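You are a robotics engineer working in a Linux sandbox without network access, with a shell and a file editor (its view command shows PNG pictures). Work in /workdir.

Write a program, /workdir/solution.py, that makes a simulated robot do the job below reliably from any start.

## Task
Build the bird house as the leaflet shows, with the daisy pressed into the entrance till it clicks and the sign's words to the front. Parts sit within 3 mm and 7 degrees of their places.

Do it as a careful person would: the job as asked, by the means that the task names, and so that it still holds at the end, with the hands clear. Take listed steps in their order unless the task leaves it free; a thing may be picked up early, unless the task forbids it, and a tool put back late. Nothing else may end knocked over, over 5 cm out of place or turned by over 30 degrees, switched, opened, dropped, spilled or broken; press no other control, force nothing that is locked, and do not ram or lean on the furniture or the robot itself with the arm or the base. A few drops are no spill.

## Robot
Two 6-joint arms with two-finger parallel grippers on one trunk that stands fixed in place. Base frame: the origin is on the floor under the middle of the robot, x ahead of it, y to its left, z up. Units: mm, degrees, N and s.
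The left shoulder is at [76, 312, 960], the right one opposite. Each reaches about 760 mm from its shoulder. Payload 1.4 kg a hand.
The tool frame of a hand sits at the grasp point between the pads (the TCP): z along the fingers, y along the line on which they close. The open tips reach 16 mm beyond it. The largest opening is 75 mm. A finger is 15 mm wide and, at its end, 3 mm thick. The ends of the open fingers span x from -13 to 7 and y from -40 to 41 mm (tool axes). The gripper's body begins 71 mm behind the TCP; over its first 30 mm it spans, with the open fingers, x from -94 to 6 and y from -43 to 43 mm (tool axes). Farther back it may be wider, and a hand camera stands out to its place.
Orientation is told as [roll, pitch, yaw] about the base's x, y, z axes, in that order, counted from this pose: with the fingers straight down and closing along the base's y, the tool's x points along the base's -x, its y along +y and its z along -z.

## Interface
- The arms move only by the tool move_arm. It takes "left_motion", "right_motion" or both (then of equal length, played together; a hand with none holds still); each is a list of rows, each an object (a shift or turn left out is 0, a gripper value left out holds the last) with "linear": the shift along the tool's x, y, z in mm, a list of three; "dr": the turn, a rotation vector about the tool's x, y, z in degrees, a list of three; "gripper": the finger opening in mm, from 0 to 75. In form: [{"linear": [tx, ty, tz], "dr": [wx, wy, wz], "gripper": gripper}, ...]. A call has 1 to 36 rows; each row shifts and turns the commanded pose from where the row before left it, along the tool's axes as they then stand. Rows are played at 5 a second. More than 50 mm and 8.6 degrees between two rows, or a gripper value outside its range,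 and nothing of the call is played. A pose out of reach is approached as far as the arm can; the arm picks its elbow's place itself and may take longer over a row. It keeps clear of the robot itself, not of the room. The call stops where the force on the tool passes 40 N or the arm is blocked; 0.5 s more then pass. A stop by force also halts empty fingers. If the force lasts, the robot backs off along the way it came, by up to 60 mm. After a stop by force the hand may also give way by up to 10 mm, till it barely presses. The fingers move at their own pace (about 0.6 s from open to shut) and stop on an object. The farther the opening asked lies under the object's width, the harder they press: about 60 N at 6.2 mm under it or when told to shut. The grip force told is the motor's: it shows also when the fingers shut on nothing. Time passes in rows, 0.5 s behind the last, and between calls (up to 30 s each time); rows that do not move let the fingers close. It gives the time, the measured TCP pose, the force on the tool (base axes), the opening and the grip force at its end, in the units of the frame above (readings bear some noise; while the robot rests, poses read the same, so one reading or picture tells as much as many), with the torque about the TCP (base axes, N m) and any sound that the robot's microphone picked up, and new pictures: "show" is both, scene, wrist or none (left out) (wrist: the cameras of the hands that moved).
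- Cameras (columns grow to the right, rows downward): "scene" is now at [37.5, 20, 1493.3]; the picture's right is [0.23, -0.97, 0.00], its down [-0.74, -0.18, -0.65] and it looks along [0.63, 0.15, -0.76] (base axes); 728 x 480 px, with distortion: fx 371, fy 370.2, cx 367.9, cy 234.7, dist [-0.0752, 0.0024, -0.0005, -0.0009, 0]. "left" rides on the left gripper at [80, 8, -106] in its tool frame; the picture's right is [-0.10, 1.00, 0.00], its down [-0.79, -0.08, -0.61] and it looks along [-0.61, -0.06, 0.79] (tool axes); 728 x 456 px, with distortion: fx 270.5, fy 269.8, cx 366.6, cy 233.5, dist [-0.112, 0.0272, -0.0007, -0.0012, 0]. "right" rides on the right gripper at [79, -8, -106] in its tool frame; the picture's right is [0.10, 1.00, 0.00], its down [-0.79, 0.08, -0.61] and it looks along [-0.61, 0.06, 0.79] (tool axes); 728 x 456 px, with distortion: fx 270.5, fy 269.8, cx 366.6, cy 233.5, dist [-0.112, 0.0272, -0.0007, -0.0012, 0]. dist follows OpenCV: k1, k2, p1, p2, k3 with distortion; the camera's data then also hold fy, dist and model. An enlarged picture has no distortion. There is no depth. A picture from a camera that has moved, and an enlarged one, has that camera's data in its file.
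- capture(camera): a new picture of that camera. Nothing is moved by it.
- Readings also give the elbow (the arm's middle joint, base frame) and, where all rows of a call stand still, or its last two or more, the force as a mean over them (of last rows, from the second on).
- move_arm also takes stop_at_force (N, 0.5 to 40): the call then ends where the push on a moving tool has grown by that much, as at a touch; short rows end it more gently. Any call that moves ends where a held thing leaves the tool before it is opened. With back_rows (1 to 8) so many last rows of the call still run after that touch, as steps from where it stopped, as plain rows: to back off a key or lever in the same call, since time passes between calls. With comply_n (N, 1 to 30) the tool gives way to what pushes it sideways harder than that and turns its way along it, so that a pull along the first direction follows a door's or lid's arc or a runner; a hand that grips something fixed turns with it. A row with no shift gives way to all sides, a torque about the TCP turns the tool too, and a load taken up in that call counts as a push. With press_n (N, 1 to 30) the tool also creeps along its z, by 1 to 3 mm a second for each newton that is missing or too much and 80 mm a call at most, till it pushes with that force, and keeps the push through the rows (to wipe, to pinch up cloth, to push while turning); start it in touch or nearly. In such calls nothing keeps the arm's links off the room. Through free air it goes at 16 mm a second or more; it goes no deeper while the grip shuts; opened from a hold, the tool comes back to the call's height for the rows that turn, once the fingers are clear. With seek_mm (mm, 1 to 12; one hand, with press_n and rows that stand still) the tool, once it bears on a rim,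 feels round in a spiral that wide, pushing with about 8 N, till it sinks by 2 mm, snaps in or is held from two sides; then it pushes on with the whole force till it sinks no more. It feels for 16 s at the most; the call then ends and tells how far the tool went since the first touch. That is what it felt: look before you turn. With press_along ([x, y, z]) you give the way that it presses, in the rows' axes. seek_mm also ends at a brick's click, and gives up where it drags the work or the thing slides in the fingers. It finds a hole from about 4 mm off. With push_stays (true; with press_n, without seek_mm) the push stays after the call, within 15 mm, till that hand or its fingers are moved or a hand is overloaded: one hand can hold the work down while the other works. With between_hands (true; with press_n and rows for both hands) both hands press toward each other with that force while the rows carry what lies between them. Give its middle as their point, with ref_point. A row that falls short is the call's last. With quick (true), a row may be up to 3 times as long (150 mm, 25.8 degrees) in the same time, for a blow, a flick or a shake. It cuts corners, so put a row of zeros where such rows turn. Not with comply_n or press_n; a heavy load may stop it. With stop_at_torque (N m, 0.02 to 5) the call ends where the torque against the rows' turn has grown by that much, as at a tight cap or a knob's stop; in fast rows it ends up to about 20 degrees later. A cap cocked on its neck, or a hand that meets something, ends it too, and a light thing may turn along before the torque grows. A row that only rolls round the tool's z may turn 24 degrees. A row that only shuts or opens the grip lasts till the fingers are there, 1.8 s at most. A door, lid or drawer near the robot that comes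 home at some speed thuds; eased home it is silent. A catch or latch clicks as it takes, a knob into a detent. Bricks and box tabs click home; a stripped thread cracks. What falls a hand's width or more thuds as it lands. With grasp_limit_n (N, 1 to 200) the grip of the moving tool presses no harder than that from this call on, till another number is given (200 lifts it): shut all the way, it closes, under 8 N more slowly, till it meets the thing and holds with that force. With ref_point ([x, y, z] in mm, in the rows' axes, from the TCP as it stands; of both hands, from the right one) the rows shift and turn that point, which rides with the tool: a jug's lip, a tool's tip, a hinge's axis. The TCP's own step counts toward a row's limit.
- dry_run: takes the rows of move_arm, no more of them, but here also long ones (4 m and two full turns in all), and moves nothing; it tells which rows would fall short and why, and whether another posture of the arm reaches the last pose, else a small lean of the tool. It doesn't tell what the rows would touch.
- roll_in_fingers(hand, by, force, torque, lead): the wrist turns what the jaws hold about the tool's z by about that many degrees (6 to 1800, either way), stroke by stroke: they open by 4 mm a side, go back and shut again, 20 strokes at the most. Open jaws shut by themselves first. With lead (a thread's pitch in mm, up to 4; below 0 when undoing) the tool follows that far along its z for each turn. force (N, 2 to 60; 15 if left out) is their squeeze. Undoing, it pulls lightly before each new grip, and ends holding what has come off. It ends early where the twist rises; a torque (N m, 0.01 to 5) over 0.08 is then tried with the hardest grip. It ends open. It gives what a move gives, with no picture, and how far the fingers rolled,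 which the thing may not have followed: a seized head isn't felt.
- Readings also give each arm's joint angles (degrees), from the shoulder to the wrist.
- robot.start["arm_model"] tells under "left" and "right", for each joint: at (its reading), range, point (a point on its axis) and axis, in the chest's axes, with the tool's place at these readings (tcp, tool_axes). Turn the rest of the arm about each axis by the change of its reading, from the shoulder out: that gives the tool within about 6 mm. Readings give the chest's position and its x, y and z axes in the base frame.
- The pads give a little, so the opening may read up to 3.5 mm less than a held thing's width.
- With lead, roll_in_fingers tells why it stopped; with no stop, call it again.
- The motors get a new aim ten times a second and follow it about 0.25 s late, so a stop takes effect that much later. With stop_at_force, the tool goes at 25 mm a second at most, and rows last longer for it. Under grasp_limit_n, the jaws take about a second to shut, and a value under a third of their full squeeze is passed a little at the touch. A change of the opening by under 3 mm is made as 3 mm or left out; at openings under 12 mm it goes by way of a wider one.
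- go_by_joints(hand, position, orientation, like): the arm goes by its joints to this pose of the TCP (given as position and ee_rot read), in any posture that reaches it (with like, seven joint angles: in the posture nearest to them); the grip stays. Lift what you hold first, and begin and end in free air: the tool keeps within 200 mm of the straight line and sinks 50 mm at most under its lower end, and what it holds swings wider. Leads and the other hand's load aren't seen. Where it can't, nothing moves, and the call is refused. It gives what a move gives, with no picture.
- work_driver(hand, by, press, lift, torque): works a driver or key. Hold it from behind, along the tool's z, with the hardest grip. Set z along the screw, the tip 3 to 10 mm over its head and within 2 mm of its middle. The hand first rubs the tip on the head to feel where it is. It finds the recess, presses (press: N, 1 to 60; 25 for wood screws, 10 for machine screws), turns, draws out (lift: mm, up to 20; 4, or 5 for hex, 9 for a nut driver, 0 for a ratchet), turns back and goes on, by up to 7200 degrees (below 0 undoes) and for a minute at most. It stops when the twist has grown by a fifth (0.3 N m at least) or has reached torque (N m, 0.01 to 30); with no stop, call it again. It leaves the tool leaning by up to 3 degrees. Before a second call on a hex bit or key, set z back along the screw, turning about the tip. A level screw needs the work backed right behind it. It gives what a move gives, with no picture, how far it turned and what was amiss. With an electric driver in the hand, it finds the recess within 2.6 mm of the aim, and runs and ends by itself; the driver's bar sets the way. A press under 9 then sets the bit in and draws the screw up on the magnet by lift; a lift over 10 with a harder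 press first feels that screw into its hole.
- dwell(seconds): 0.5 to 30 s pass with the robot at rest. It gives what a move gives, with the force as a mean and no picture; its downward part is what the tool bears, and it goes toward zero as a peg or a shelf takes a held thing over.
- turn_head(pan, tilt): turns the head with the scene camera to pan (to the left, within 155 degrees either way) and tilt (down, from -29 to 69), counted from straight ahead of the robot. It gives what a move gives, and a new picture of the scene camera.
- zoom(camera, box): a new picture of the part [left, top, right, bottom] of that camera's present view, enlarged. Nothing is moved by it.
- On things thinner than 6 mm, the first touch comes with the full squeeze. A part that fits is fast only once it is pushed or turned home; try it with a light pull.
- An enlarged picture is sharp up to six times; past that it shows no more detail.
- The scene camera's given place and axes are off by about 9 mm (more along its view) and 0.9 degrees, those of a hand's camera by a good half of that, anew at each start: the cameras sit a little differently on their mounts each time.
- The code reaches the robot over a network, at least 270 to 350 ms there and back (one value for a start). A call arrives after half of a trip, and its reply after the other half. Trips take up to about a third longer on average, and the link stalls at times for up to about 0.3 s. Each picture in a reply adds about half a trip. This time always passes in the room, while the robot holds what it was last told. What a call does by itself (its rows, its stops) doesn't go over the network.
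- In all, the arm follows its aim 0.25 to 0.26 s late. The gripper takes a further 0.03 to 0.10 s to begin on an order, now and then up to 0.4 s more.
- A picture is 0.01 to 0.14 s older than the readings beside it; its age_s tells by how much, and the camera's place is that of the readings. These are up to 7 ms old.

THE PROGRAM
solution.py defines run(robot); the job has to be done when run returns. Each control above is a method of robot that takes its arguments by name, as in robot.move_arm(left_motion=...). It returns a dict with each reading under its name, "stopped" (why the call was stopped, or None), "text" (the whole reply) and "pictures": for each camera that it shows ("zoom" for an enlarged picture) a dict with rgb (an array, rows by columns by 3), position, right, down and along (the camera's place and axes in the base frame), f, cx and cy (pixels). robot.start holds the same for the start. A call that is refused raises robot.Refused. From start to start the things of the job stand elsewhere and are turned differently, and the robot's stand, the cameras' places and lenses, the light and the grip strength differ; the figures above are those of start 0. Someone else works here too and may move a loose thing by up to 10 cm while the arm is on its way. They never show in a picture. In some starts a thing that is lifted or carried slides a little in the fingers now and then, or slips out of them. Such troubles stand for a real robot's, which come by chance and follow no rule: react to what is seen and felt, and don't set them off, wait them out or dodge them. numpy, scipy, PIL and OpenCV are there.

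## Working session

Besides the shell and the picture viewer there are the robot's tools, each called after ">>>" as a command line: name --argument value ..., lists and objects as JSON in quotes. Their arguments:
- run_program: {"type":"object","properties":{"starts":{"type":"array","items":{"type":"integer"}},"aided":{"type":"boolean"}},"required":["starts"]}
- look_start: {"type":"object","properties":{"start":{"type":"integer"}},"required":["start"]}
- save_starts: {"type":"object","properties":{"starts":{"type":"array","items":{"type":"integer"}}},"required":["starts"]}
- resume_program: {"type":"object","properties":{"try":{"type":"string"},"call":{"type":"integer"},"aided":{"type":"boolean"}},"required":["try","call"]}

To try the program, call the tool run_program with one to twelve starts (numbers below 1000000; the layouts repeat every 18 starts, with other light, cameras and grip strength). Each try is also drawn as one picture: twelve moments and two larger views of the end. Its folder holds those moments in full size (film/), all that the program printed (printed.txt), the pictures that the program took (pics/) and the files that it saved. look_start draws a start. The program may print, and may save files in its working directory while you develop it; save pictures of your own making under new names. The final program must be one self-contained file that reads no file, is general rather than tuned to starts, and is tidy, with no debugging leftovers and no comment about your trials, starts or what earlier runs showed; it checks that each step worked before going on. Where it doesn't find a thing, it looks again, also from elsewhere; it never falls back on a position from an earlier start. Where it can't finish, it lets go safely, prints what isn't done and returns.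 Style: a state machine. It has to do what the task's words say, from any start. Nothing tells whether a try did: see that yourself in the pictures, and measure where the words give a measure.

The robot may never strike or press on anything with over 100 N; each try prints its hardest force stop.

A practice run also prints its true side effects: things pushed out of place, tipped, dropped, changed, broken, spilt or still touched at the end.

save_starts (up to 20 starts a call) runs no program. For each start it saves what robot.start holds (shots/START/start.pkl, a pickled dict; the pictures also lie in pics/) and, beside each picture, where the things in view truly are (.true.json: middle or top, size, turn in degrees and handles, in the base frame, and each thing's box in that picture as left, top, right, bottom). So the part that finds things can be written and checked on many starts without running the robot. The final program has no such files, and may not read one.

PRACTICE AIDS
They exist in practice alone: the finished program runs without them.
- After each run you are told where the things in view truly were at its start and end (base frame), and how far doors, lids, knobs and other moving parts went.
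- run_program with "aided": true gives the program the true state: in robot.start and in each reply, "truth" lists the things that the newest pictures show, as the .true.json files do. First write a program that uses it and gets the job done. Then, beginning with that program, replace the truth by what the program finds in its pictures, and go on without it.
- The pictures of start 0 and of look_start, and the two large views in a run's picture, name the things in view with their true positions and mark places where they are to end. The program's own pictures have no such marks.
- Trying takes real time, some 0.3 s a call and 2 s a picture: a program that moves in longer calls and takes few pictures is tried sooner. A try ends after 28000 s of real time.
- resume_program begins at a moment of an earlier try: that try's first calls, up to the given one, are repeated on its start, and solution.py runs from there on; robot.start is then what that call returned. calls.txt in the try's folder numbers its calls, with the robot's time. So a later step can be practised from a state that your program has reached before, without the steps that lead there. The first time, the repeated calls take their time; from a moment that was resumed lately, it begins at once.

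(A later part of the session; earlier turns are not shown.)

```bash
cd /workdir && cat src/e_plan.py src/f_scene.py
```

```text
# ---------------------------------------------------------------- planning clear moves

def finger_balls():
    """Small balls (x, y, z, radius) over both faces of the finger that closes from +y."""
    rows = []
    for z in (16, 12, 7, 1, -6, -14, -23, -33, -45, -57):
        back = np.interp(z, (-55, -33, 16), (-88, -52, -6))
        thick = np.interp(z, (-60, -46, -12, 16), (24, 22, 7.7, 2.5))
        margin = np.interp(z, (-50, 16), (3, 1))
        for x in np.linspace(back, 6, 3 + int((6 - back) / 14)):
            rows += [(x, 0, z, 1), (x, thick, z, margin)]
    return np.array(rows)


FINGER_BALLS = finger_balls()
BODY_BALLS = np.array([(x, y, z, 11) for x in np.linspace(-87, -1, 6) for y in np.linspace(-36, 36, 5)
                       for z in (-68, -94)]
                      + [(-44, 0, -120, 50), (-44, 0, -160, 55), (90, 0, -118, 28), (60, 0, -122, 16),
                         (30, 0, -125, 16)])
TABLE = hull(block(2000, 2400, 700, TABLE_TOP, 800)), np.eye(4)
STAND = hull(block(284, 846, 600, 894)), np.eye(4)
SURROUNDINGS = [TABLE, STAND]
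SCENERY = hull(Prism([(190, TABLE_TOP), (420, TABLE_TOP), (300, 1040)], -220, 230, UPRIGHT),
               block(220, 220, TABLE_TOP, 860, 130, -590), block(400, 900, TABLE_TOP, 1050, 540, -700))


def hand_balls(opening):
    finger = FINGER_BALLS + (0, opening / 2, 0, 0)
    return np.concatenate([finger, finger * (1, -1, 1, 1), BODY_BALLS])


def placed(balls, poses):
    """The balls at each of several poses."""
    poses = np.array(poses).reshape(-1, 4, 4)
    centres = balls[:, :3] @ poses[:, :3, :3].swapaxes(1, 2) + poses[:, None, :3, 3]
    return np.concatenate([centres, np.broadcast_to(balls[:, 3:], centres.shape[:2] + (1,))], 2)


def arm_balls(arm, joints, balls):
    """The hand's balls and those of the forearm, for rows of joint readings."""
    tools, points, _ = arm.forward(np.reshape(joints, (-1, 6)))
    share = np.linspace(0, 1, 5)[:, None]
    forearm = points[:, 2:3] * (1 - share) + points[:, 3:4] * share
    return np.concatenate([placed(balls, tools), np.concatenate([forearm, np.full((len(tools), 5, 1), 52)], 2)], 1)


class Room:
    """What stands in the way: shapes at their poses, and the balls of the other arm."""

    FAR = 36.0

    def __init__(self, things, balls=None):
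        self.solids, self.balls = [(solid, inv(pose)) for shape, pose in things for solid in shape.solids], balls

    def gap(self, balls):
        """For each row of balls the least distance to anything."""
        flat = balls.reshape(-1, 4)
        gap = np.full(len(flat), self.FAR)
        reach = flat[:, 3:] + self.FAR
        for solid, back in self.solids:
            p = apply(solid.back @ back, flat[:, :3])
            near = (p + reach > (*solid.outline.min(0), solid.low)) & (p - reach < (*solid.outline.max(0), solid.high))
            near = np.flatnonzero(near.all(1))
            if len(near):
                gap[near] = np.minimum(gap[near], solid.depth(apply(back, flat[near, :3])) - flat[near, 3])
        if self.balls is not None:
            for ball in self.balls:
                gap = np.minimum(gap, norm(flat[:, :3] - ball[:3]) - flat[:, 3] - ball[3])
        return gap.reshape(balls.shape[:-1]).min(-1)


def route(arm, goal, room, balls, margin=14.0):
    """True poses that lead the hand clear to the goal, by way of raised postures where needed; or None."""
    (end,), (slack,) = arm.solve([goal])
    ends = np.array([arm.joints, end])
    end_gaps, end_places = room.gap(arm_balls(arm, ends, balls)), arm.forward(ends)[0][:, :3, 3]
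    if slack < 0 or end_gaps[1] < -4:
        return None
    legs = {}

    def leg(a, b):
        if (a, b) not in legs:
            steps = int(np.abs(np.subtract(a, b) * (3, 3, 2, 1.5, 1.5, 1)).max() / 7) + 2
            joints = np.linspace(a, b, steps)
            away = norm(arm.forward(joints)[0][:, None, :3, 3] - end_places)
            needed = np.minimum(margin, (end_gaps - 1.5 + 0.15 * away).min(1))
            legs[a, b] = joints[1:] if (room.gap(arm_balls(arm, joints, balls)) >= needed).all() else None
        return legs[a, b]

    def climbs(joints):
        """Chains of postures that lead up from one, straight at first or not, each with its cost."""
        (lifted,), (room_left,) = arm.solve(shift(0, 0, 50) @ arm.forward(joints[None])[0])
        for cost, chain in [(0, [joints]), (12, [joints, lifted])][:1 + (room_left > 2)]:
            yield cost, list(map(tuple, chain))
            for lift, fold in itertools.product((4, 9, 15, 24, 35), (0, 18)):
                raised = chain[-1] + (0, -lift - fold, fold, lift, 0, 0)
                yield cost + lift + fold, list(map(tuple, chain + [raised.clip(*(arm.chain.range + (5, -5)).T)]))

    for _, stations in sorted((a + b, up + down[::-1]) for (a, up), (b, down) in itertools.product(*map(climbs, ends))):
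        pairs = list(zip(stations, stations[1:]))
        if all(leg(*pair) is not None for pair in sorted(pairs, key=lambda pair: norm(np.subtract(*pair)))):
            return [pose for pair in pairs for pose in arm.forward(leg(*pair))[0]][:-1] + [goal]
    return None


Way = collections.namedtuple("Way", "cost part back")
Plan = collections.namedtuple("Plan", "cost arm grasp pick place goal")
PICK_PLAY, PLACE_PLAY, RISE, HOVER = 14, 8, 35, 18


def opening_for(grasp, play):
    return min(75, grasp.width + play)


def backs(hand, length=45.0):
    """The shifts by which an open hand may leave a part: along its fingers, more upward, or straight up."""
    return [unit(up * Z - hand[:3, 2]) * length for up in (0, 1.5, 50)]


@functools.cache
def usable_grasps(arm, kind):
    """The grasps at which the open hand is clear of the part itself and its camera sees the part's mouth."""
    own = Room([(kind.solid, np.eye(4))])
    return [g for g in kind.grasps if own.gap(placed(hand_balls(opening_for(g, PICK_PLAY)), g.hand))[0] > 0
            and arm.lens.inside(arm.lens.pixels(apply(inv(g.hand @ arm.mount), kind.mouth)), 14).all()]


def ways(arm, kind, chosen, pose, out, room, play, twins=None):
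    """For each chosen grasp that works with the part at this pose, its best Way. The shift out frees the part."""
    options = [(grasp, pose @ twin) for grasp in chosen for twin in twins or kind.twins
               if (pose @ twin @ grasp.hand)[2, 2] < 0.1]
    if not options:
        return {}
    hands = np.array([part @ grasp.hand for grasp, part in options])
    joints, slack = arm.solve(hands)
    clear = (slack > 3) & (room.gap(arm_balls(arm, joints, BODY_BALLS)) > 0.5)
    options, hands = list(itertools.compress(options, clear)), hands[clear]
    if not options:
        return {}
    stations = np.array([[hand, shift(out / 2) @ hand, shift(out) @ hand]
                         + [shift(back * share) @ hand for back in backs(hand) for share in (0.3, 0.6, 1)]
                         for hand in hands])
    joints, slack = arm.solve(stations.reshape(-1, 4, 4))
    found = {}
    for (grasp, part), hand, joints, slack in zip(options, hands, joints.reshape(-1, 12, 6), slack.reshape(-1, 12)):
        if slack[:3].min() < 3:
            continue
        balls = arm_balls(arm, joints, hand_balls(opening_for(grasp, play)))
        gap = np.minimum(room.gap(balls), Room([STAND]).gap(balls) - 9)
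        gap[3:][Room([(kind.solid, part)]).gap(balls[3:]) <= 0] = 0
        for n, back in enumerate(backs(hand)):
            used = [0, 1, 2, 3 + 3 * n, 4 + 3 * n, 5 + 3 * n]
            if slack[used].min() > 3 and gap[used].min() > 0.5:
                cost = 8 / slack[used].min() + 4 / (1 + gap[used].min()) + 0.3 * abs(n - (grasp.width > 66))
                if grasp not in found or cost < found[grasp].cost:
                    found[grasp] = Way(cost, part, back)
    return found


def pick_ways(arm, part, chosen, room):
    """The ways in which the arm can take a part; of a part that it holds, the one in which it has it."""
    if part.held:
        return {arm.present_grasp(): Way(0, None, None)} if arm.part is part else {}
    return ways(arm, part.kind, chosen, part.pose, part.out, room, PICK_PLAY)


def place_ways(arm, kind, chosen, goal, room, play=PLACE_PLAY):
    return ways(arm, kind, chosen, goal.pose, goal.out, room, play)


def best_plan(arm, picks, places, goal):
    return min((Plan(grasp.cost + picks[grasp].cost + places[grasp].cost + goal.cost, arm, grasp, picks[grasp],
                     places[grasp], goal) for grasp in picks if grasp in places), key=cost_of, default=None)


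def cost_of(option):
    return np.inf if option is None else option.cost


def direct_plan(arms, part, goal, room):
    """The best way to take a part to its goal with one grasp; or None."""
    best = None
    for arm in arms:
        usable = usable_grasps(arm, part.kind)
        for first in range(0, 1 if part.held else len(usable), 16):
            if cost_of(best) < usable[first].cost + goal.cost + 1:
                break
            picks = pick_ways(arm, part, usable[first:first + 16], room)
            best = min(best, best_plan(arm, picks, place_ways(arm, part.kind, picks, goal, room), goal), key=cost_of)
    return best


def detour_plan(arms, part, goal, stops, room):
    """The first leg of a way to the goal on which the part is put down and taken anew, once or twice; or None."""
    def at(place, play):
        return {arm: place_ways(arm, part.kind, usable_grasps(arm, part.kind), place, room, play) for arm in arms}

    def leg(picks, places, end):
        return min((best_plan(arm, picks[arm], places[arm], end) for arm in arms), key=cost_of)

    picks = {arm: pick_ways(arm, part, usable_grasps(arm, part.kind), room) for arm in arms}
    at_goal = at(goal, PLACE_PLAY)
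    if not any(picks.values()) or not any(at_goal.values()):
        return None
    at_stops = [at(stop, PICK_PLAY) for stop in stops]
    firsts = [leg(picks, {arm: place_ways(arm, part.kind, picks[arm], stop, room) for arm in arms}
                  if part.held else found, stop) for stop, found in zip(stops, at_stops)]
    onward = [cost_of(leg(found, at_goal, goal)) for found in at_stops]
    totals = np.add(list(map(cost_of, firsts)), onward)
    if not np.isfinite(totals).any():
        totals = np.array([first.cost + min([cost_of(leg(found, other, stop)) + cost for stop, other, cost
                                             in zip(stops, at_stops, onward) if cost < np.inf], default=np.inf)
                           if first else np.inf for first, found in zip(firsts, at_stops)])
    return firsts[totals.argmin()]._replace(cost=totals.min()) if np.isfinite(totals).any() else None


# ---------------------------------------------------------------- what stands where

MAP_STEP, MAP_LEVEL = 3.0, 753.0
MAP_CORNER = np.array([130.0, -720.0])
MAP = np.stack(np.meshgrid(np.arange(MAP_CORNER[0], 860, MAP_STEP), np.arange(MAP_CORNER[1], 720, MAP_STEP),
                           [MAP_LEVEL]), -1)[:, :, 0]
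BASES = {"plate": PLATE, **BOARDS}
SURE = 0.47


class Chart:
    """A view laid flat on the table, in which things are looked for by their colour and size."""

    def __init__(self, view):
        self.eye = view.pose[:3, 3]
        points = apply(inv(view.pose), MAP)
        pixels = view.pixels(points)
        self.shown = view.inside(pixels) & (points[..., 2] > 0.5 * norm(points))
        self.tones = np.log(view.sample(view.soft(0.8), pixels)) @ TONES
        tones = self.tones[self.shown]
        self.table = np.median(tones[tones[:, 0] >= np.median(tones[:, 0])], 0)

    def likeness(self, colour):
        away = norm(self.tones[..., 1:] - self.table[1:] - colour) / (0.04 + 0.4 * norm(colour))
        return np.float32(np.exp(-away ** 2) * self.shown)

    def changes(self, other):
        return np.float32(np.clip(norm(cv2.GaussianBlur(self.tones - other.tones, (0, 0), 0.8)) / 0.05 - 1, 0, 1))

    def outlines(self, shape, pose):
        """The chart's polygons that a shape covers."""
        found = []
        for solid in shape.solids:
            rays = apply(pose, solid.edges()[:, 0]) - self.eye
            flat = self.eye[:2] + rays[:, :2] * ((MAP_LEVEL - self.eye[2]) / np.minimum(rays[:, 2:], -20))
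            found.append(cv2.convexHull(np.float32((flat - MAP_CORNER) / MAP_STEP))[:, 0])
        return found

    def mask(self, things, size=MAP.shape[:2], corner=0):
        mask = np.zeros(size, np.float32)
        for shape, pose in things:
            for outline in self.outlines(shape, pose):
                cv2.fillConvexPoly(mask, np.int32((outline - corner) * 16), 1.0, shift=4)
        return mask

    def likely(self, likeness, shape, poses, places=4):
        """Shifts each pose to where its shape covers most of the likeness. Gives the best ones, place by place."""
        found = []
        for pose in poses:
            points = np.concatenate(self.outlines(shape, pose))
            corner = np.floor(points.min(0)) - 5
            stamp = self.mask([(shape, pose)], np.int32(points.max(0) - corner + 6)[::-1], corner)
            rim = cv2.dilate(stamp, np.ones((7, 7))) - stamp
            scores = cv2.filter2D(likeness, -1, stamp / stamp.sum() - 0.7 * rim / rim.sum(), anchor=(0, 0),
                                  borderType=cv2.BORDER_CONSTANT)
            scale = MAP_STEP * (self.eye[2] - apply(pose, shape.middle)[2]) / (self.eye[2] - MAP_LEVEL)
            for _ in range(places):
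                _, score, _, cell = cv2.minMaxLoc(scores)
                cv2.circle(scores, cell, 15, -1.0, -1)
                found.append((score, shift(*(cell - corner) * scale, 0) @ pose))
        groups = []
        for score, pose in sorted(found, key=lambda pair: -pair[0]):
            near = [g for g in groups if norm(apply(g[0], shape.middle) - apply(pose, shape.middle)) < 40]
            if near:
                near[0].append(pose)
            elif score > 0.08 and len(groups) < places:
                groups.append([pose])
        return groups


class Part:
    """A part of the kit. Once built in, it has a step of the leaflet and a seat on the plate.

    A loose one has a pose, if that is known, and the shift out that frees it; last is where it was last seen.
    """

    def __init__(self, kind):
        self.kind, self.pose, self.step, self.seat = kind, None, None, None
        self.out, self.held, self.last = Z * RISE, False, None

    def lose(self, last):
        self.pose, self.step, self.out, self.held, self.last = None, None, Z * RISE, False, last


class Place:
    """Where a part can be put: a slot on a base, with the step of the leaflet that this does, if any."""

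    def __init__(self, scene, base, slot, sink, step=None, guides=(), cost=0.0):
        self.base, self.slot, self.sink, self.step, self.guides, self.cost = base, slot, sink, step, guides, cost
        self.pose = scene.bases[base] @ slot
        self.out = self.pose[:3, 2] * (sink + HOVER) if sink else Z * RISE


class Scene:
    """The plate, the boards and the parts, as the head's camera shows them."""

    def __init__(self, link):
        self.link, self.bases, self.parts = link, {}, [Part(step.kind) for step in STEPS]
        self.mounting, self.view, self.chart = np.eye(4), None, None

    @property
    def middle(self):
        return (self.bases["left"][:3, 3] + self.bases["right"][:3, 3]) / 2

    def built(self, step):
        return next((part for part in self.parts if part.step == step), None)

    def pose_of(self, part, plate=None):
        return part.pose if part.step is None else (self.bases["plate"] if plate is None else plate) @ part.seat

    def standing(self, *but):
        return [part for part in self.parts if part not in but and not part.held and self.pose_of(part) is not None]

    def cover(self, *but, plate=None):
        """What may hide things from a camera."""
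        return ([(part.kind.shape, self.pose_of(part, plate)) for part in self.standing(*but)]
                + [(BASES[name], plate if name == "plate" and plate is not None else pose)
                   for name, pose in self.bases.items() if name not in but])

    def obstacles(self, *but):
        return (SURROUNDINGS + [(SCENERY, shift(*self.middle[:2], 0))]
                + [(BASES[name], pose) for name, pose in self.bases.items() if name not in but]
                + [(part.kind.solid, self.pose_of(part)) for part in self.standing(*but)])

    def house(self, *but):
        """The built-in parts as one shape on the plate."""
        return Shape([solid.moved(part.seat) for part in self.standing(*but) if part.step is not None
                      for solid in part.kind.shape.solids])

    def under(self, point):
        """The name of the base that lies under a point, or None for the bare table."""
        return next((name for name, pose in self.bases.items()
                     if BASES[name].solids[0].holds(apply(inv(pose), [point])[:, :2])[0]), None)

    def ground(self, point):
        name = self.under(point)
        return TABLE_TOP if name is None else self.bases[name][2, 3]

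    def close_view(self, shape, pose, margin=10):
        view = self.link.enlarge("scene", self.view, apply(inv(self.view.pose) @ pose, shape.points), margin)
        view.pose = self.view.pose
        return view

    def look(self, pan=0.0):
        self.view = View(self.link.call("turn_head", pan=pan, tilt=52)["pictures"]["scene"])
        self.view.pose = self.view.pose @ self.mounting

    def survey(self):
        """Brings all places up to date; the arms have to be out of the way."""
        first, before = not self.bases, self.chart
        self.look()
        self.find_bases(Chart(self.view), 8.0 if first else 0.3)
        if first:
            self.level()
        self.chart = Chart(self.view)
        changes = None if first or before is None else self.chart.changes(before)
        for part in self.standing():
            if part.step is None and changes is not None:
                mask = self.chart.mask([(part.kind.solid, part.pose)])
                if (changes * mask).sum() > 0.1 * mask.sum():
                    self.confirm(part)
        self.inspect()
        self.find_in_holders()
        for part in self.missing():
            self.hunt(part, self.chart, changes, self.close_view)

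    def missing(self):
        return [part for part in self.parts if self.pose_of(part) is None and not part.held]

    def inspect(self):
        """Makes sure that the built-in parts are still in their seats."""
        built = [part for part in self.standing() if part.step is not None]
        view = built and self.close_view(self.house(), self.bases["plate"], 12)
        for part in built:
            pose = self.pose_of(part)
            seen = locate([view], part.kind.shape, pose, np.array(part.kind.wobble) * 2, None, self.cover(part), pose)

    def find_bases(self, chart, height_spread):
        spread = (8, 8, height_spread, height_spread / 6, height_spread / 6, 5)
        for name in BASES:
            shape, cover = BASES[name], [(p.kind.shape, self.pose_of(p)) for p in self.standing()] + [STAND]
            for guesses in self.base_guesses(chart, name):
                view = self.close_view(shape, guesses[0], 20) if name == "plate" else self.view
                best = locate([view], shape, guesses, spread, across(view, guesses, 12, 1.5, 6, 1.5), cover)
                if best.support > SURE:
                    self.bases[name] = standing(*best.pose[:2, 3], guesses[0][2, 3], yaw_of(best.pose))
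                    break
            else:
                raise Trouble(f"the {name if name == 'plate' else name + ' board'} is not to be seen")

    def base_guesses(self, chart, name):
        if name in self.bases:
            yield [self.bases[name]]
        if name == "plate":
            poses = [standing(450, 0, PLATE_TOP, yaw) for yaw in range(0, 180, 6)]
            for group in chart.likely(chart.likeness(LAWN), PLATE, poses, 2):
                yield [group[0], group[0] @ turn(Z * 180)]
        else:
            side = 1 if name == "left" else -1
            likeness = chart.likeness(BROWN) * np.float32(side * (MAP[..., 1] - self.bases["plate"][1, 3]) > 0)
            poses = [standing(450, 300 * side, BOARD_TOP, yaw) for yaw in range(-120, -59, 3)]
            for group in chart.likely(likeness, BOARD, poses, 2):
                yield group[:1]

    def level(self):
        """Corrects the camera's height and lean, so that the plate and the boards lie on the table."""
        names = list(self.bases)
        views = [self.close_view(BASES[name], self.bases[name]) for name in names]

        def tilted(v):
            return about(self.middle, nudge(np.r_[0, 0, v[:3], 0]))

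        def moved(v, k):
            return self.bases[names[k]] @ standing(v[3 + 3 * k], v[4 + 3 * k], 0, v[5 + 3 * k])

        items = [(view, BASES[name], lambda v, k=k: tilted(v) @ moved(v, k), [STAND])
                 for k, name in enumerate(names) for view in (self.view, views[k])]
        fit = Fit(items[::2], [10, 1, 1] + [10, 10, 2] * 3).refine((10, 7, 5, 3))
        fit.items = Fit(items, fit.spread).items
        fit.refine((5, 3, 2, 2))
        pose = inv(tilted(fit.value)) @ self.view.pose
        self.bases = {name: moved(fit.value, k) for k, name in enumerate(names)}
        self.mounting, self.view.pose = self.mounting @ inv(self.view.pose) @ pose, pose

    def sight(self, part, view, guesses, lean=0.5):
        return locate([view], part.kind.shape, guesses, (5, 5, lean + 0.5, lean, lean, 8),
                      across(view, guesses, 7, 1, 9, 3), self.cover(part))

    def confirm(self, part):
        seen = self.sight(part, self.close_view(part.kind.shape, part.pose), part.pose)
        if seen.support > SURE:
            part.pose = seen.pose
        else:
            part.lose(part.pose)

    def home(self):
        """Where the plate goes next: between the boards, and once it faces the robot, within easy reach."""
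        near, far = (70, 80) if abs(wrap(yaw_of(self.bases["plate"]) + 90)) < 30 else (50, 40)
        x, y, _ = self.middle
        return standing(np.clip(430, x - near, x + far), y, PLATE_TOP, -90)

    def open_steps(self):
        return [step for step in range(len(STEPS)) if self.built(step) is None]

    def slot(self, step):
        kind, slot, guides = STEPS[step]
        return Place(self, "plate", slot, kind.sink, step, guides)

    def holders(self, kind, *but):
        """The places in those of a kind's holders that hold no part."""
        places = [Place(self, side, shift(place), size[2] if kind.sink > 50 else kind.sink)
                  for side in BOARDS for other, place, size in HOLDERS[side] if other is kind]
        return [place for place in places if self.vacant(place, *but)]

    def vacant(self, place, *but):
        return all(norm((place.pose - self.pose_of(part))[:3, 3]) > 10 for part in self.standing(*but))

    def sockets(self, part, goal):
        """Where a part can be stood up on its way to its goal: holders, and the open slots of its kind."""
        places = [Place(self, place.base, place.slot @ turn(Z * yaw), place.sink, cost=2)
                  for place in self.holders(part.kind, part)
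                  for yaw in range(0, 360 // len(part.kind.twins), 90 if part.kind is A_BIRD else 180)]
        places += [Place(self, "plate", STEPS[step].slot, part.kind.sink, cost=2) for step in self.open_steps()
                   if STEPS[step].kind is part.kind and not STEPS[step].guides and step != goal.step]
        return [place for place in places if self.vacant(place, part)]

    def rests(self, part):
        """Where a part can be laid down on the boards, well clear of everything."""
        kind, places = part.kind, []
        for side, rest, yaw in itertools.product(BOARDS, kind.rests, range(0, 360, 45)):
            if kind.topples and rest[2, 2] > 0.9:
                continue
            slots = [standing(x, y, 0, yaw) @ rest for x in range(-105, 106, 35) for y in range(-105, 106, 35)]
            poses = self.bases[side] @ np.array(slots)
            balls = placed(kind.balls, poses)
            inside = (np.abs(placed(kind.balls, slots)[..., :2]) < (135, 145)).all((1, 2))
            balls[..., 2] = BOARD_TOP + 10
            gaps = Room([(shape, pose) for shape, pose in self.obstacles(part) if shape is not BOARDS[side]]
                        + [(hull(*BOARDS[side].solids[1:]), self.bases[side])]).gap(balls) * inside
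            merit = np.minimum(gaps, 20) - 0.03 * norm(poses[:, :2, 3] - self.bases["plate"][:2, 3])
            if gaps[merit.argmax()] > 8:
                places.append(Place(self, side, slots[merit.argmax()], 0, cost=4))
        return places

    def find_in_holders(self):
        guessed = []
        for part in self.missing():
            for place in self.holders(part.kind)[:1]:
                part.pose = place.pose
                guessed.append(part)
        for part in guessed:
            guesses = [part.pose @ turn(Z * yaw) for yaw in ((0, 90, 180, 270) if part.kind is A_BIRD else (0,))]
            best = self.sight(part, self.close_view(part.kind.shape, part.pose), guesses)
            part.pose = best.pose if best.support > SURE else None

    def hunt(self, part, chart, changes, close_view):
        """Looks for a part everywhere, in all the ways in which it can lie."""
        kind = part.kind
        side = "left" if any(holder[0] is kind for holder in HOLDERS["left"]) else "right"
        near = self.bases[side][:2, 3] if part.last is None else part.last[:2, 3]
        poses = [standing(*near, MAP_LEVEL, yaw) @ rest for rest in kind.rests
                 for yaw in range(0, 360 // len(kind.twins) if abs(rest[2, 2]) > 0.9 else 360, 15)]
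        free = 1 - chart.mask([(p.kind.solid, self.pose_of(p)) for p in self.standing()])
        free *= np.abs(MAP[..., 1] - self.middle[1]) < 580
        likeness = chart.likeness(kind.colour) * free
        for likeness in ([] if changes is None else [(likeness + 0.3 * free) * changes]) + [likeness]:
            for group in chart.likely(likeness, kind.patch, poses):
                middle = apply(group[0], kind.shape.middle)
                lift = self.ground(middle) - MAP_LEVEL
                raised = shift((chart.eye - middle) * lift / (chart.eye - middle)[2])
                view = close_view(kind.shape, raised @ group[0], 14)
                best = self.sight(part, view, raised @ np.array(group[:48]), 2)
                if best.support > SURE:
                    part.pose = best.pose
                    return
```

```bash
cd /workdir && cat src/g_hand.py
```

```text
# ---------------------------------------------------------------- what a hand can do

# Where the attempts to enter a place aim, in shares of the slack.
ASIDES = np.array([(0, 0)] * 6 + [(0, 1), (0, -1), (1, 0), (-1, 0), (0, 0)] * 3)


def nearest_twin(kind, pose, wanted):
    return min((pose @ twin for twin in kind.twins), key=lambda twin: norm(rotvec(inv(twin) @ wanted)))


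class Hand(Arm):
    """An arm at work.

    While it holds a part, hold is that part's pose in the tool's frame. While it works close to things, refuge is a
    pose in free air that it can go straight back to, and idle is the lag that it has when it touches nothing.
    """

    def __init__(self, link, name, scene):
        super().__init__(link, name)
        self.scene, self.other = scene, None
        self.part = self.hold = self.first_hold = self.width = self.held_gap = self.refuge = None
        self.idle = np.eye(4)
        self.parked = tool_pose((190, 520 * self.side, 1020), 55 * self.side)

    def present_grasp(self):
        return Grasp(inv(self.hold), self.width)

    def balls(self, opening=None):
        balls = hand_balls(max(self.gap, opening or 0))
        return np.concatenate([balls, placed(self.part.kind.balls, self.hold)[0]]) if self.part else balls

    def room(self, *but):
        other = self.other
        near = norm(other.pose[:3, 3] - other.parked[:3, 3]) > 60
        return Room(self.scene.obstacles(*but), arm_balls(other, other.joints, other.balls())[0] if near else None)

    def way_to(self, *goals, opening=None, margin=14.0):
        """Poses through free air to the first of the goals that the hand can reach; or None."""
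        room, balls = self.room(), self.balls(opening)
        return next(filter(None, (route(self, goal, room, balls, margin) for goal in goals)), None)

    def travel(self, *goals, opening=None):
        poses = self.way_to(*goals, opening=opening) or self.way_to(*goals, opening=opening, margin=7.0)
        if poses is None:
            raise Trouble(f"the {self.name} arm finds no clear way")
        self.fly(*poses, opening=opening)

    def fly(self, *poses, **options):
        self.refuge = None
        done = self.go(*poses, **options)
        if norm(self.lag[:3, 3]) > 7 or norm(rotvec(self.lag)) > 2:
            self.aim = self.read
        self.idle = self.lag
        self.check_grip()
        if not done:
            raise Trouble(f"the {self.name} arm was stopped on its way")

    def park(self):
        if norm(self.pose[:3, 3] - self.parked[:3, 3]) > 40:
            if self.scene.bases:
                self.travel(self.parked)
            else:
                self.fly(self.parked)

    def ease(self):
        """Takes all push off the hand."""
        self.play([between(self.aim, self.read @ self.idle, share) for share in (0.25, 0.5, 0.75, 1)])

    def back_off(self):
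        """Gets out into free air, with the part that the hand still holds."""
        if self.refuge is not None:
            self.ease()
            if not self.part and self.held_gap and self.gap < self.held_gap + 3:
                self.grip(min(75, self.gap + 10))
            self.fly(self.refuge, speed=8, lag=self.idle)
        if self.scene.bases and self.way_to(self.parked, margin=7.0) is None:
            self.fly(shift(0, 0, 50) @ self.pose, speed=10, stop_at_force=15)

    def view(self, points=None, margin=12):
        """A picture of the hand's camera, placed in the base frame and enlarged to hold the points."""
        pose = self.pose
        view = self.picture(None if points is None else apply(inv(pose), points), margin)
        view.pose = pose @ self.mount
        return view

    def in_view(self, *but, plate=None):
        """What may hide things from the hand's camera."""
        held = [(hand.part.kind.shape, hand.pose @ hand.hold) for hand in (self, self.other)
                if hand.part and hand.part not in but]
        return self.cover(self.pose) + self.other.cover(self.other.pose) + held + self.scene.cover(*but, plate=plate)

    def take_bearings(self):
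        """Learns the arm's errors from looks at the plate."""
        plate, good = self.scene.bases["plate"], 0
        away = plate[:3, 3] - self.shoulder
        for swing, tilt, height in ((0, 12, 185), (-35, 8, 160), (35, 18, 150), (0, 35, 170), (-15, 15, 200),
                                    (20, 25, 190)):
            yaw = np.degrees(np.arctan2(away[1], away[0])) + swing * self.side
            reach = apply(standing(*away, yaw), (-60 - 2 * tilt, 0, 0)) * (1, 1, 0)
            place = self.shoulder * (1, 1, 0) + unit(reach) * min(norm(reach), 420 + 2 * tilt)
            poses = self.way_to(*[tool_pose(place + Z * (PLATE_TOP + height + up), yaw, tilt) for up in (0, 40)],
                                margin=18 if good else 35)
            if poses is None:
                continue
            self.fly(*poses)
            if not good and not self.calibrate():
                continue
            doubt = 0.4 if good else 1.0
            view = self.view(apply(plate, PLATE.points), 45 * doubt)
            seen = locate([view], PLATE, plate, np.array((20, 20, 12, 4, 4, 5)) * doubt,
                          across(view, plate, *np.array((42, 2, 8, 2)) * doubt), self.in_view("plate"))
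            if seen.support > 0.6:
                self.learn(plate @ inv(seen.pose) @ self.pose)
                good += 1
                if good == 3:
                    return
        if not good:
            raise Trouble(f"the {self.name} hand's camera does not find the plate")

    # ------------------------------------------------------------ seeing things from close by

    def sight_base(self, views, name, pose, cover=()):
        """The pose of a board or the plate, from its own edges or else from what is built on it; or None."""
        spread, span = (5, 5, 3, 0.7, 0.7, 2), across(views[0], pose, 12, 1, 4, 1)
        seen = locate(views, BASES[name], pose, spread, span,
                      [*cover, *self.in_view(name, plate=pose if name == "plate" else None)])
        built = [part for part in self.scene.standing() if part.step is not None]
        if name == "plate" and built and (seen.support < 0.7 or seen.shown < 25):
            seen = locate(views, self.scene.house(), pose, spread, span, [*cover, *self.in_view(*built, plate=pose)])
        return seen.pose if seen.support > 0.45 else None

    def find(self, part, pose):
        """The pose of a standing or lying part; what it rests on helps to tell its height."""
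        shape, name = part.kind.shape, self.scene.under(apply(pose, part.kind.shape.middle))
        views = [self.view(apply(pose, shape.points), 30), self.view()]
        spread, base = (4, 4, 4, 1.2, 1.2, 3), name and self.sight_base(views[::-1], name, self.scene.bases[name])
        if base is not None:
            pose, spread = base @ inv(self.scene.bases[name]) @ pose, (4, 4, 1.2, 1, 1, 3)
        seen = locate(views[:1], shape, pose, spread, across(views[0], pose, 12, 0.7, 6, 2),
                      self.in_view(part, plate=base if name == "plate" else None))
        if seen.support < SURE:
            raise Trouble(f"the {part.kind.name} is not where it was")
        return seen.pose

    def sight_held(self, views):
        """Finds where the part sits in the fingers: near where it was taken, unless it has clearly slid."""
        kind, hand, cover = self.part.kind, self.pose, self.in_view(self.part)
        before, lean = self.first_hold, 4 if kind.rolls else 0.8
        seen = locate(views, kind.shape, hand @ before, (1.5, 0.7, 1.5, lean, lean, lean),
                      ((1.5, 0.5), (1, 0.5), (1.5, 0.5), None, None, None), cover, hand)
        if seen.support < 0.75:
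            guesses = [hand @ nudge((x, 0, z, 0, tilt, 0)) @ before @ turn(Z * roll)
                       for x in (-10, 0, 10) for z in (-10, 0, 10, 20, 30)[:3 if kind.rolls else 5]
                       for tilt in (-24, -12, 0, 12, 24) for roll in ((-16, -8, 0, 8, 16) if kind.rolls else (0,))]
            slid = locate(views, kind.shape, guesses, (5, 0.7, 5, lean, 6, lean),
                          ((5, 1), None, (5, 1), None, (6, 1.5), None), cover, hand)
            if slid.support > seen.support + 0.06:
                seen, self.first_hold = slid, inv(hand) @ slid.pose
        if seen.support < SURE:
            raise Trouble(f"the {kind.name} is not to be seen in the fingers")
        self.hold = inv(hand) @ seen.pose
        change = offset(inv(before), inv(self.first_hold))
        if norm(change[:3]) > 7 or norm(change[3:]) > (18 if kind.rolls else 7):
            raise Trouble(f"the {kind.name} has slid in the fingers")

    def sight_place(self, plan, base):
        """Looks at the held part and at its place. Gives the base's pose and the part's goal, as seen from here."""
        kind, scene, place = self.part.kind, self.scene, plan.goal
        mouths = np.r_[apply(self.pose @ self.hold, kind.mouth),
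                       apply(base @ place.slot @ shift(0, 0, place.sink), kind.mouth)]
        views = [self.view(), self.view((mouths[:, None] + 22 * np.r_[np.eye(3), -np.eye(3)]).reshape(-1, 3))]
        self.sight_held(views)
        base = self.sight_base(views, place.base, base)
        if base is None:
            raise Trouble("the plate or board is not where it was")
        strays = []
        for guide in map(scene.built, place.guides):
            pose = base @ guide.seat
            seen = locate(views, guide.kind.shape, pose, guide.kind.wobble, None, self.in_view(guide, plate=base), pose)
            if seen.support > 0.5:
                guide.seat = inv(base) @ seen.pose
            slot = STEPS[guide.step].slot
            strays.append(nearest_twin(guide.kind, guide.seat, slot) @ inv(slot))
        goal = place.slot
        if len(strays) == 1:
            goal = strays[0] @ goal
        elif strays:
            ends = apply(goal @ shift(0, 0, place.sink), kind.mouth)
            a, b = (apply(stray, end) for stray, end in zip(strays, ends))
            swing = np.degrees(np.cross(unit(ends[1] - ends[0]), unit(b - a))[2])
            goal = shift((a + b) / 2 - ends.mean(0)) @ about(ends.mean(0), turn(Z * swing)) @ goal
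        return base, nearest_twin(kind, base @ goal, plan.place.part)

    def sight_seat(self, part, plan):
        """Looks how a part that has been let go sits. Gives its pose on its base, and whether that is its place."""
        place, kind = plan.goal, part.kind
        known = self.scene.bases[place.base]
        views = [self.view(), self.view(apply(plan.place.part, kind.shape.points))]
        base = self.sight_base(views, place.base, known, [(kind.shape, plan.place.part)])
        base = known if base is None else base
        pose = base @ inv(known) @ plan.place.part
        seen = locate(views, kind.shape, pose, np.array(kind.wobble) * 2, ((2, 0.5), (2, 0.5), (12, 1), None, None, None),
                      self.in_view(part, plate=base if place.base == "plate" else None), pose)
        if seen.support < SURE:
            raise Trouble(f"the {kind.name} is not to be seen in its place")
        miss = offset(pose @ shift(kind.shape.middle), seen.pose @ shift(kind.shape.middle))
        return inv(base) @ seen.pose, norm(miss[:3]) < 2.7 and norm(miss[3:]) < 6.3

    # ------------------------------------------------------------ taking and letting go

    def grasp(self, part, grasp, way):
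        """Shuts the fingers on a part."""
        self.travel(shift(way.back) @ way.part @ grasp.hand, opening=opening_for(grasp, PICK_PLAY))
        hand = self.find(part, way.part) @ grasp.hand
        self.refuge = shift(way.back) @ hand
        self.go(*[shift(way.back * share) @ hand for share in (0.7, 0.35)], speed=12)
        self.go(hand, speed=8, lag=between(np.eye(4), self.lag, 0.7))
        self.settle(hand)
        self.idle = self.lag
        self.grip(0)
        self.hold = self.first_hold = nudge(offset(self.pose, hand) * (1, 0, 1, 0, 1, 0)) @ inv(grasp.hand)
        self.width, self.held_gap = grasp.width, self.gap
        if abs(self.gap - grasp.width + 1.6) > 3.2 or self.gap < 1.5:
            raise Trouble(f"the fingers missed the {part.kind.name}")

    def take(self, part, plan):
        self.grasp(part, plan.grasp, plan.pick)
        self.part, part.held, hand = part, True, self.pose
        self.fly(shift(part.out / 2) @ hand, shift(part.out) @ hand, speed=9, lag=self.lag)

    def check_grip(self):
        if self.part and self.gap < max(1.0, self.held_gap - 8):
            part, self.part = self.part, None
            part.lose(self.pose)
            raise Trouble(f"the {part.kind.name} has slipped from the fingers")

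    def let_go(self, grasp, way):
        """Opens the fingers and draws them away from the part."""
        self.grip(opening_for(grasp, PLACE_PLAY))
        if self.part:
            self.part.lose(way.part)
            self.part = None
        hand = self.pose
        self.fly(*[shift(way.back * share) @ hand for share in (0.3, 0.6, 1)], speed=10, lag=self.idle)

    # ------------------------------------------------------------ putting parts in

    def carry(self, plan):
        """Brings the held part before its place. Gives the base's pose as the hand's camera shows it."""
        place, out = plan.goal, plan.goal.out
        self.travel(*[shift(out + unit(out) * more) @ plan.place.part @ inv(self.hold) for more in (27, 12, 0)])
        known = self.scene.bases[place.base]
        base, _ = self.sight_place(plan, known)
        if place.base == "plate" and (np.abs(offset(known, base)) < (5, 5, 5, 2, 2, 2)).all():
            before = self.pose
            self.learn(known @ inv(base) @ before)
            base = self.pose @ inv(before) @ base
        self.refuge = self.pose
        return base

    def height(self, goal):
        """How far the held part is from its goal, along the way in."""
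        return (inv(goal) @ self.pose @ self.hold)[2, 3]

    def lead(self, goal, *heights):
        """Takes the aim, row by row, to where the held part has these heights."""
        hands = [goal @ shift(0, 0, height) @ inv(self.hold) for height in heights]
        self.play([read @ self.idle for read in self.reads_for(hands)])
        self.check_grip()

    def hover(self, goal, height):
        """Brings the held part to a height over its goal, always from above, so that the arm lags alike."""
        now, hand = self.height(goal), self.pose
        rise = [shift(goal[:3, 2] * (height + 12 - now)) @ hand] if now < height + 8 else []
        self.go(*rise, goal @ shift(0, 0, height + 10) @ inv(self.hold), speed=9, lag=self.idle)
        self.lead(goal, *[height + up for up in (6, 3, 1, 0)])
        self.idle, self.refuge = self.lag, shift(goal[:3, 2] * 18) @ self.pose

    def enter(self, plan, base):
        """Tries till the held part has entered its place. Gives its goal."""
        kind, sink, touch = self.part.kind, plan.goal.sink, None
        goal = nearest_twin(kind, base @ plan.goal.slot, plan.place.part)
        for attempt, aside in enumerate(ASIDES):
            self.hover(goal, sink + (10 if attempt == 0 else 3.5))
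            base, goal = self.sight_place(plan, base)
            if touch is not None:
                goal = goal @ shift(0, 0, (inv(goal) @ touch @ self.hold)[2, 3] - sink)
            miss = np.abs(apply(inv(goal) @ self.pose @ self.hold, kind.mouth) - kind.mouth)[:, :2]
            if (miss > kind.slack + 1.3).any() or not 0.5 < self.height(goal) - sink < 7:
                continue
            aim = goal @ shift(*aside * kind.slack, sink)
            for heights in ((1.5, 0.2, -1.2, -2.6), (-4, -5.5)):
                self.lead(aim, *heights)
                if self.height(aim) > 1.6 + 0.85 * heights[-1]:
                    touch = self.pose if abs(self.height(aim)) < 3.5 else None
                    break
            else:
                return goal
        raise Trouble(f"the {kind.name} does not go in")

    def push_home(self, goal):
        """Lowers a part that has entered its place, presses it down and takes the push off it again."""
        axis, entered, start, force = goal[:3, 2], self.pose, self.height(goal), 0
        while force < 12 and (height := self.height(goal)) > -6:
            stride = np.clip(height + 1, 3, 6 if height > start - 4 else 12)
            self.go(*[shift(axis * (height - start - stride * share)) @ entered for share in (0.5, 1)], speed=6,
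                    lag=self.idle @ self.strain(-axis * force))
            self.check_grip()
            if height - self.height(goal) < min(stride / 2, 2):
                if self.height(goal) < 5 and force:
                    break
                force += 4
        self.go(shift(axis * 2) @ self.pose, speed=6, lag=self.idle)
        if abs(self.height(goal)) > 5.5:
            raise Trouble(f"the {self.part.kind.name} sticks on its way in")

    def press_home(self, goal):
        """Presses the held part till it clicks, while the other hand holds the work down and against the push."""
        axis, helper = goal[:3, 2], self.other
        home, rest = self.reads_for([goal @ shift(0, 0, 1) @ inv(self.hold)])[0] @ self.idle, helper.aim

        def press(force, weight=14):
            aims = {self: home @ self.strain(-axis * force), helper: rest @ helper.strain(axis * 0.7 * force - Z * weight)}
            rows = {f"{hand.name}_motion": hand.motion([between(hand.aim, aim, k / 4) for k in (1, 2, 3, 4, 4, 4)])
                    for hand, aim in aims.items()}
            reply = self.link.call("move_arm", **rows)
            for hand, aim in aims.items():
                hand.aim = aim if reply["stopped"] is None else hand.read
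            return reply

        clicked = False
        for force in range(0, 37, 3):
            reply = press(force)
            clicked = re.search(r"heard:.*(snap|click)", reply["text"])
            if clicked or reply["stopped"] or self.height(goal) < -12:
                break
        for share in (0.7, 0.35, 0):
            if not reply["stopped"]:
                reply = press(force * share, 14 if share else 8)
        helper.ease()
        if not clicked:
            raise Trouble(f"the {self.part.kind.name} does not click")

    def lay_down(self, plan, base):
        """Lowers the held part onto a flat top."""
        for height in (12, -1.5):
            goal = nearest_twin(self.part.kind, base @ plan.goal.slot, plan.place.part)
            self.go(shift(0, 0, height) @ goal @ inv(self.hold), speed=6, lag=self.idle)
            if height > 0:
                self.idle = self.lag
                base, _ = self.sight_place(plan, base)
        self.ease()

    # ------------------------------------------------------------ moving the plate

    def stroke(self, handle, goal):
        """How the hand gets the plate farthest toward a goal by a built-in part: cost, grasp, way and plate poses."""
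        scene, plate = self.scene, self.scene.bases["plate"]
        slide, swing = goal[:3, 3] - plate[:3, 3], wrap(yaw_of(goal) - yaw_of(plate))
        path = [shift(slide * share) @ plate for share in np.linspace(0, 1, 2 + int(norm(slide) / 15))]
        path += [path[-1] @ turn(Z * swing * share) for share in np.linspace(0, 1, 2 + int(abs(swing) / 6))[1:]]
        usable, best = usable_grasps(self, handle.kind)[:8], None
        fixed = self.room("plate", *[part for part in scene.parts if part.step is not None])
        for twin in handle.kind.twins:
            found = ways(self, handle.kind, usable, scene.pose_of(handle), Z * 5, self.room(handle), PICK_PLAY, [twin])
            for grasp, way in found.items():
                hands = np.array(path) @ inv(plate) @ way.part @ grasp.hand
                joints, slack = self.solve(np.r_[hands, shift(backs(hands[0])[1]) @ hands])
                fine = (slack > 7) & (fixed.gap(arm_balls(self, joints, hand_balls(40))) > 8)
                length = np.argmin(np.r_[fine.reshape(2, -1).all(0), False])
                cost = grasp.cost + way.cost - length
                if length > 1 and (best is None or cost < best[0]):
                    best = cost, grasp, way, path[:length]
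        return best

    def shove(self, handle, grasp, way, path):
        """Takes the plate along a path by a built-in part."""
        self.grasp(handle, grasp, way)
        grip, self.refuge = inv(path[0]) @ self.pose, None
        self.go(*[shift(0, 0, -2) @ plate @ grip for plate in path[1:]], speed=10, lag=self.idle, stop_at_force=20)
        for last in (False, True):
            guess = self.pose @ inv(grip)
            view = self.view()
            seen = locate([view], PLATE, guess, (6, 6, 2, 1, 1, 6), across(view, guess, 14, 1, 14, 1.5),
                          self.in_view("plate", plate=guess))
            if seen.support < SURE:
                self.ease()
                break
            plate = self.scene.bases["plate"] = standing(*seen.pose[:2, 3], PLATE_TOP, yaw_of(seen.pose))
            further = path[-1] @ inv(plate) @ self.pose
            if last or (np.abs(offset(plate, path[-1])) < (4, 4, 9, 9, 9, 2.5)).all() or self.solve([further])[1][0] < 2:
                upright = seen.pose @ inv(path[0]) @ way.part @ grasp.hand
                self.go(upright, speed=6, lag=self.idle)
                self.settle(upright, 1.5)
                self.idle = self.lag
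                break
            self.go(further, speed=6, lag=self.lag)
        self.let_go(grasp, way._replace(back=backs(self.pose)[1]))
```

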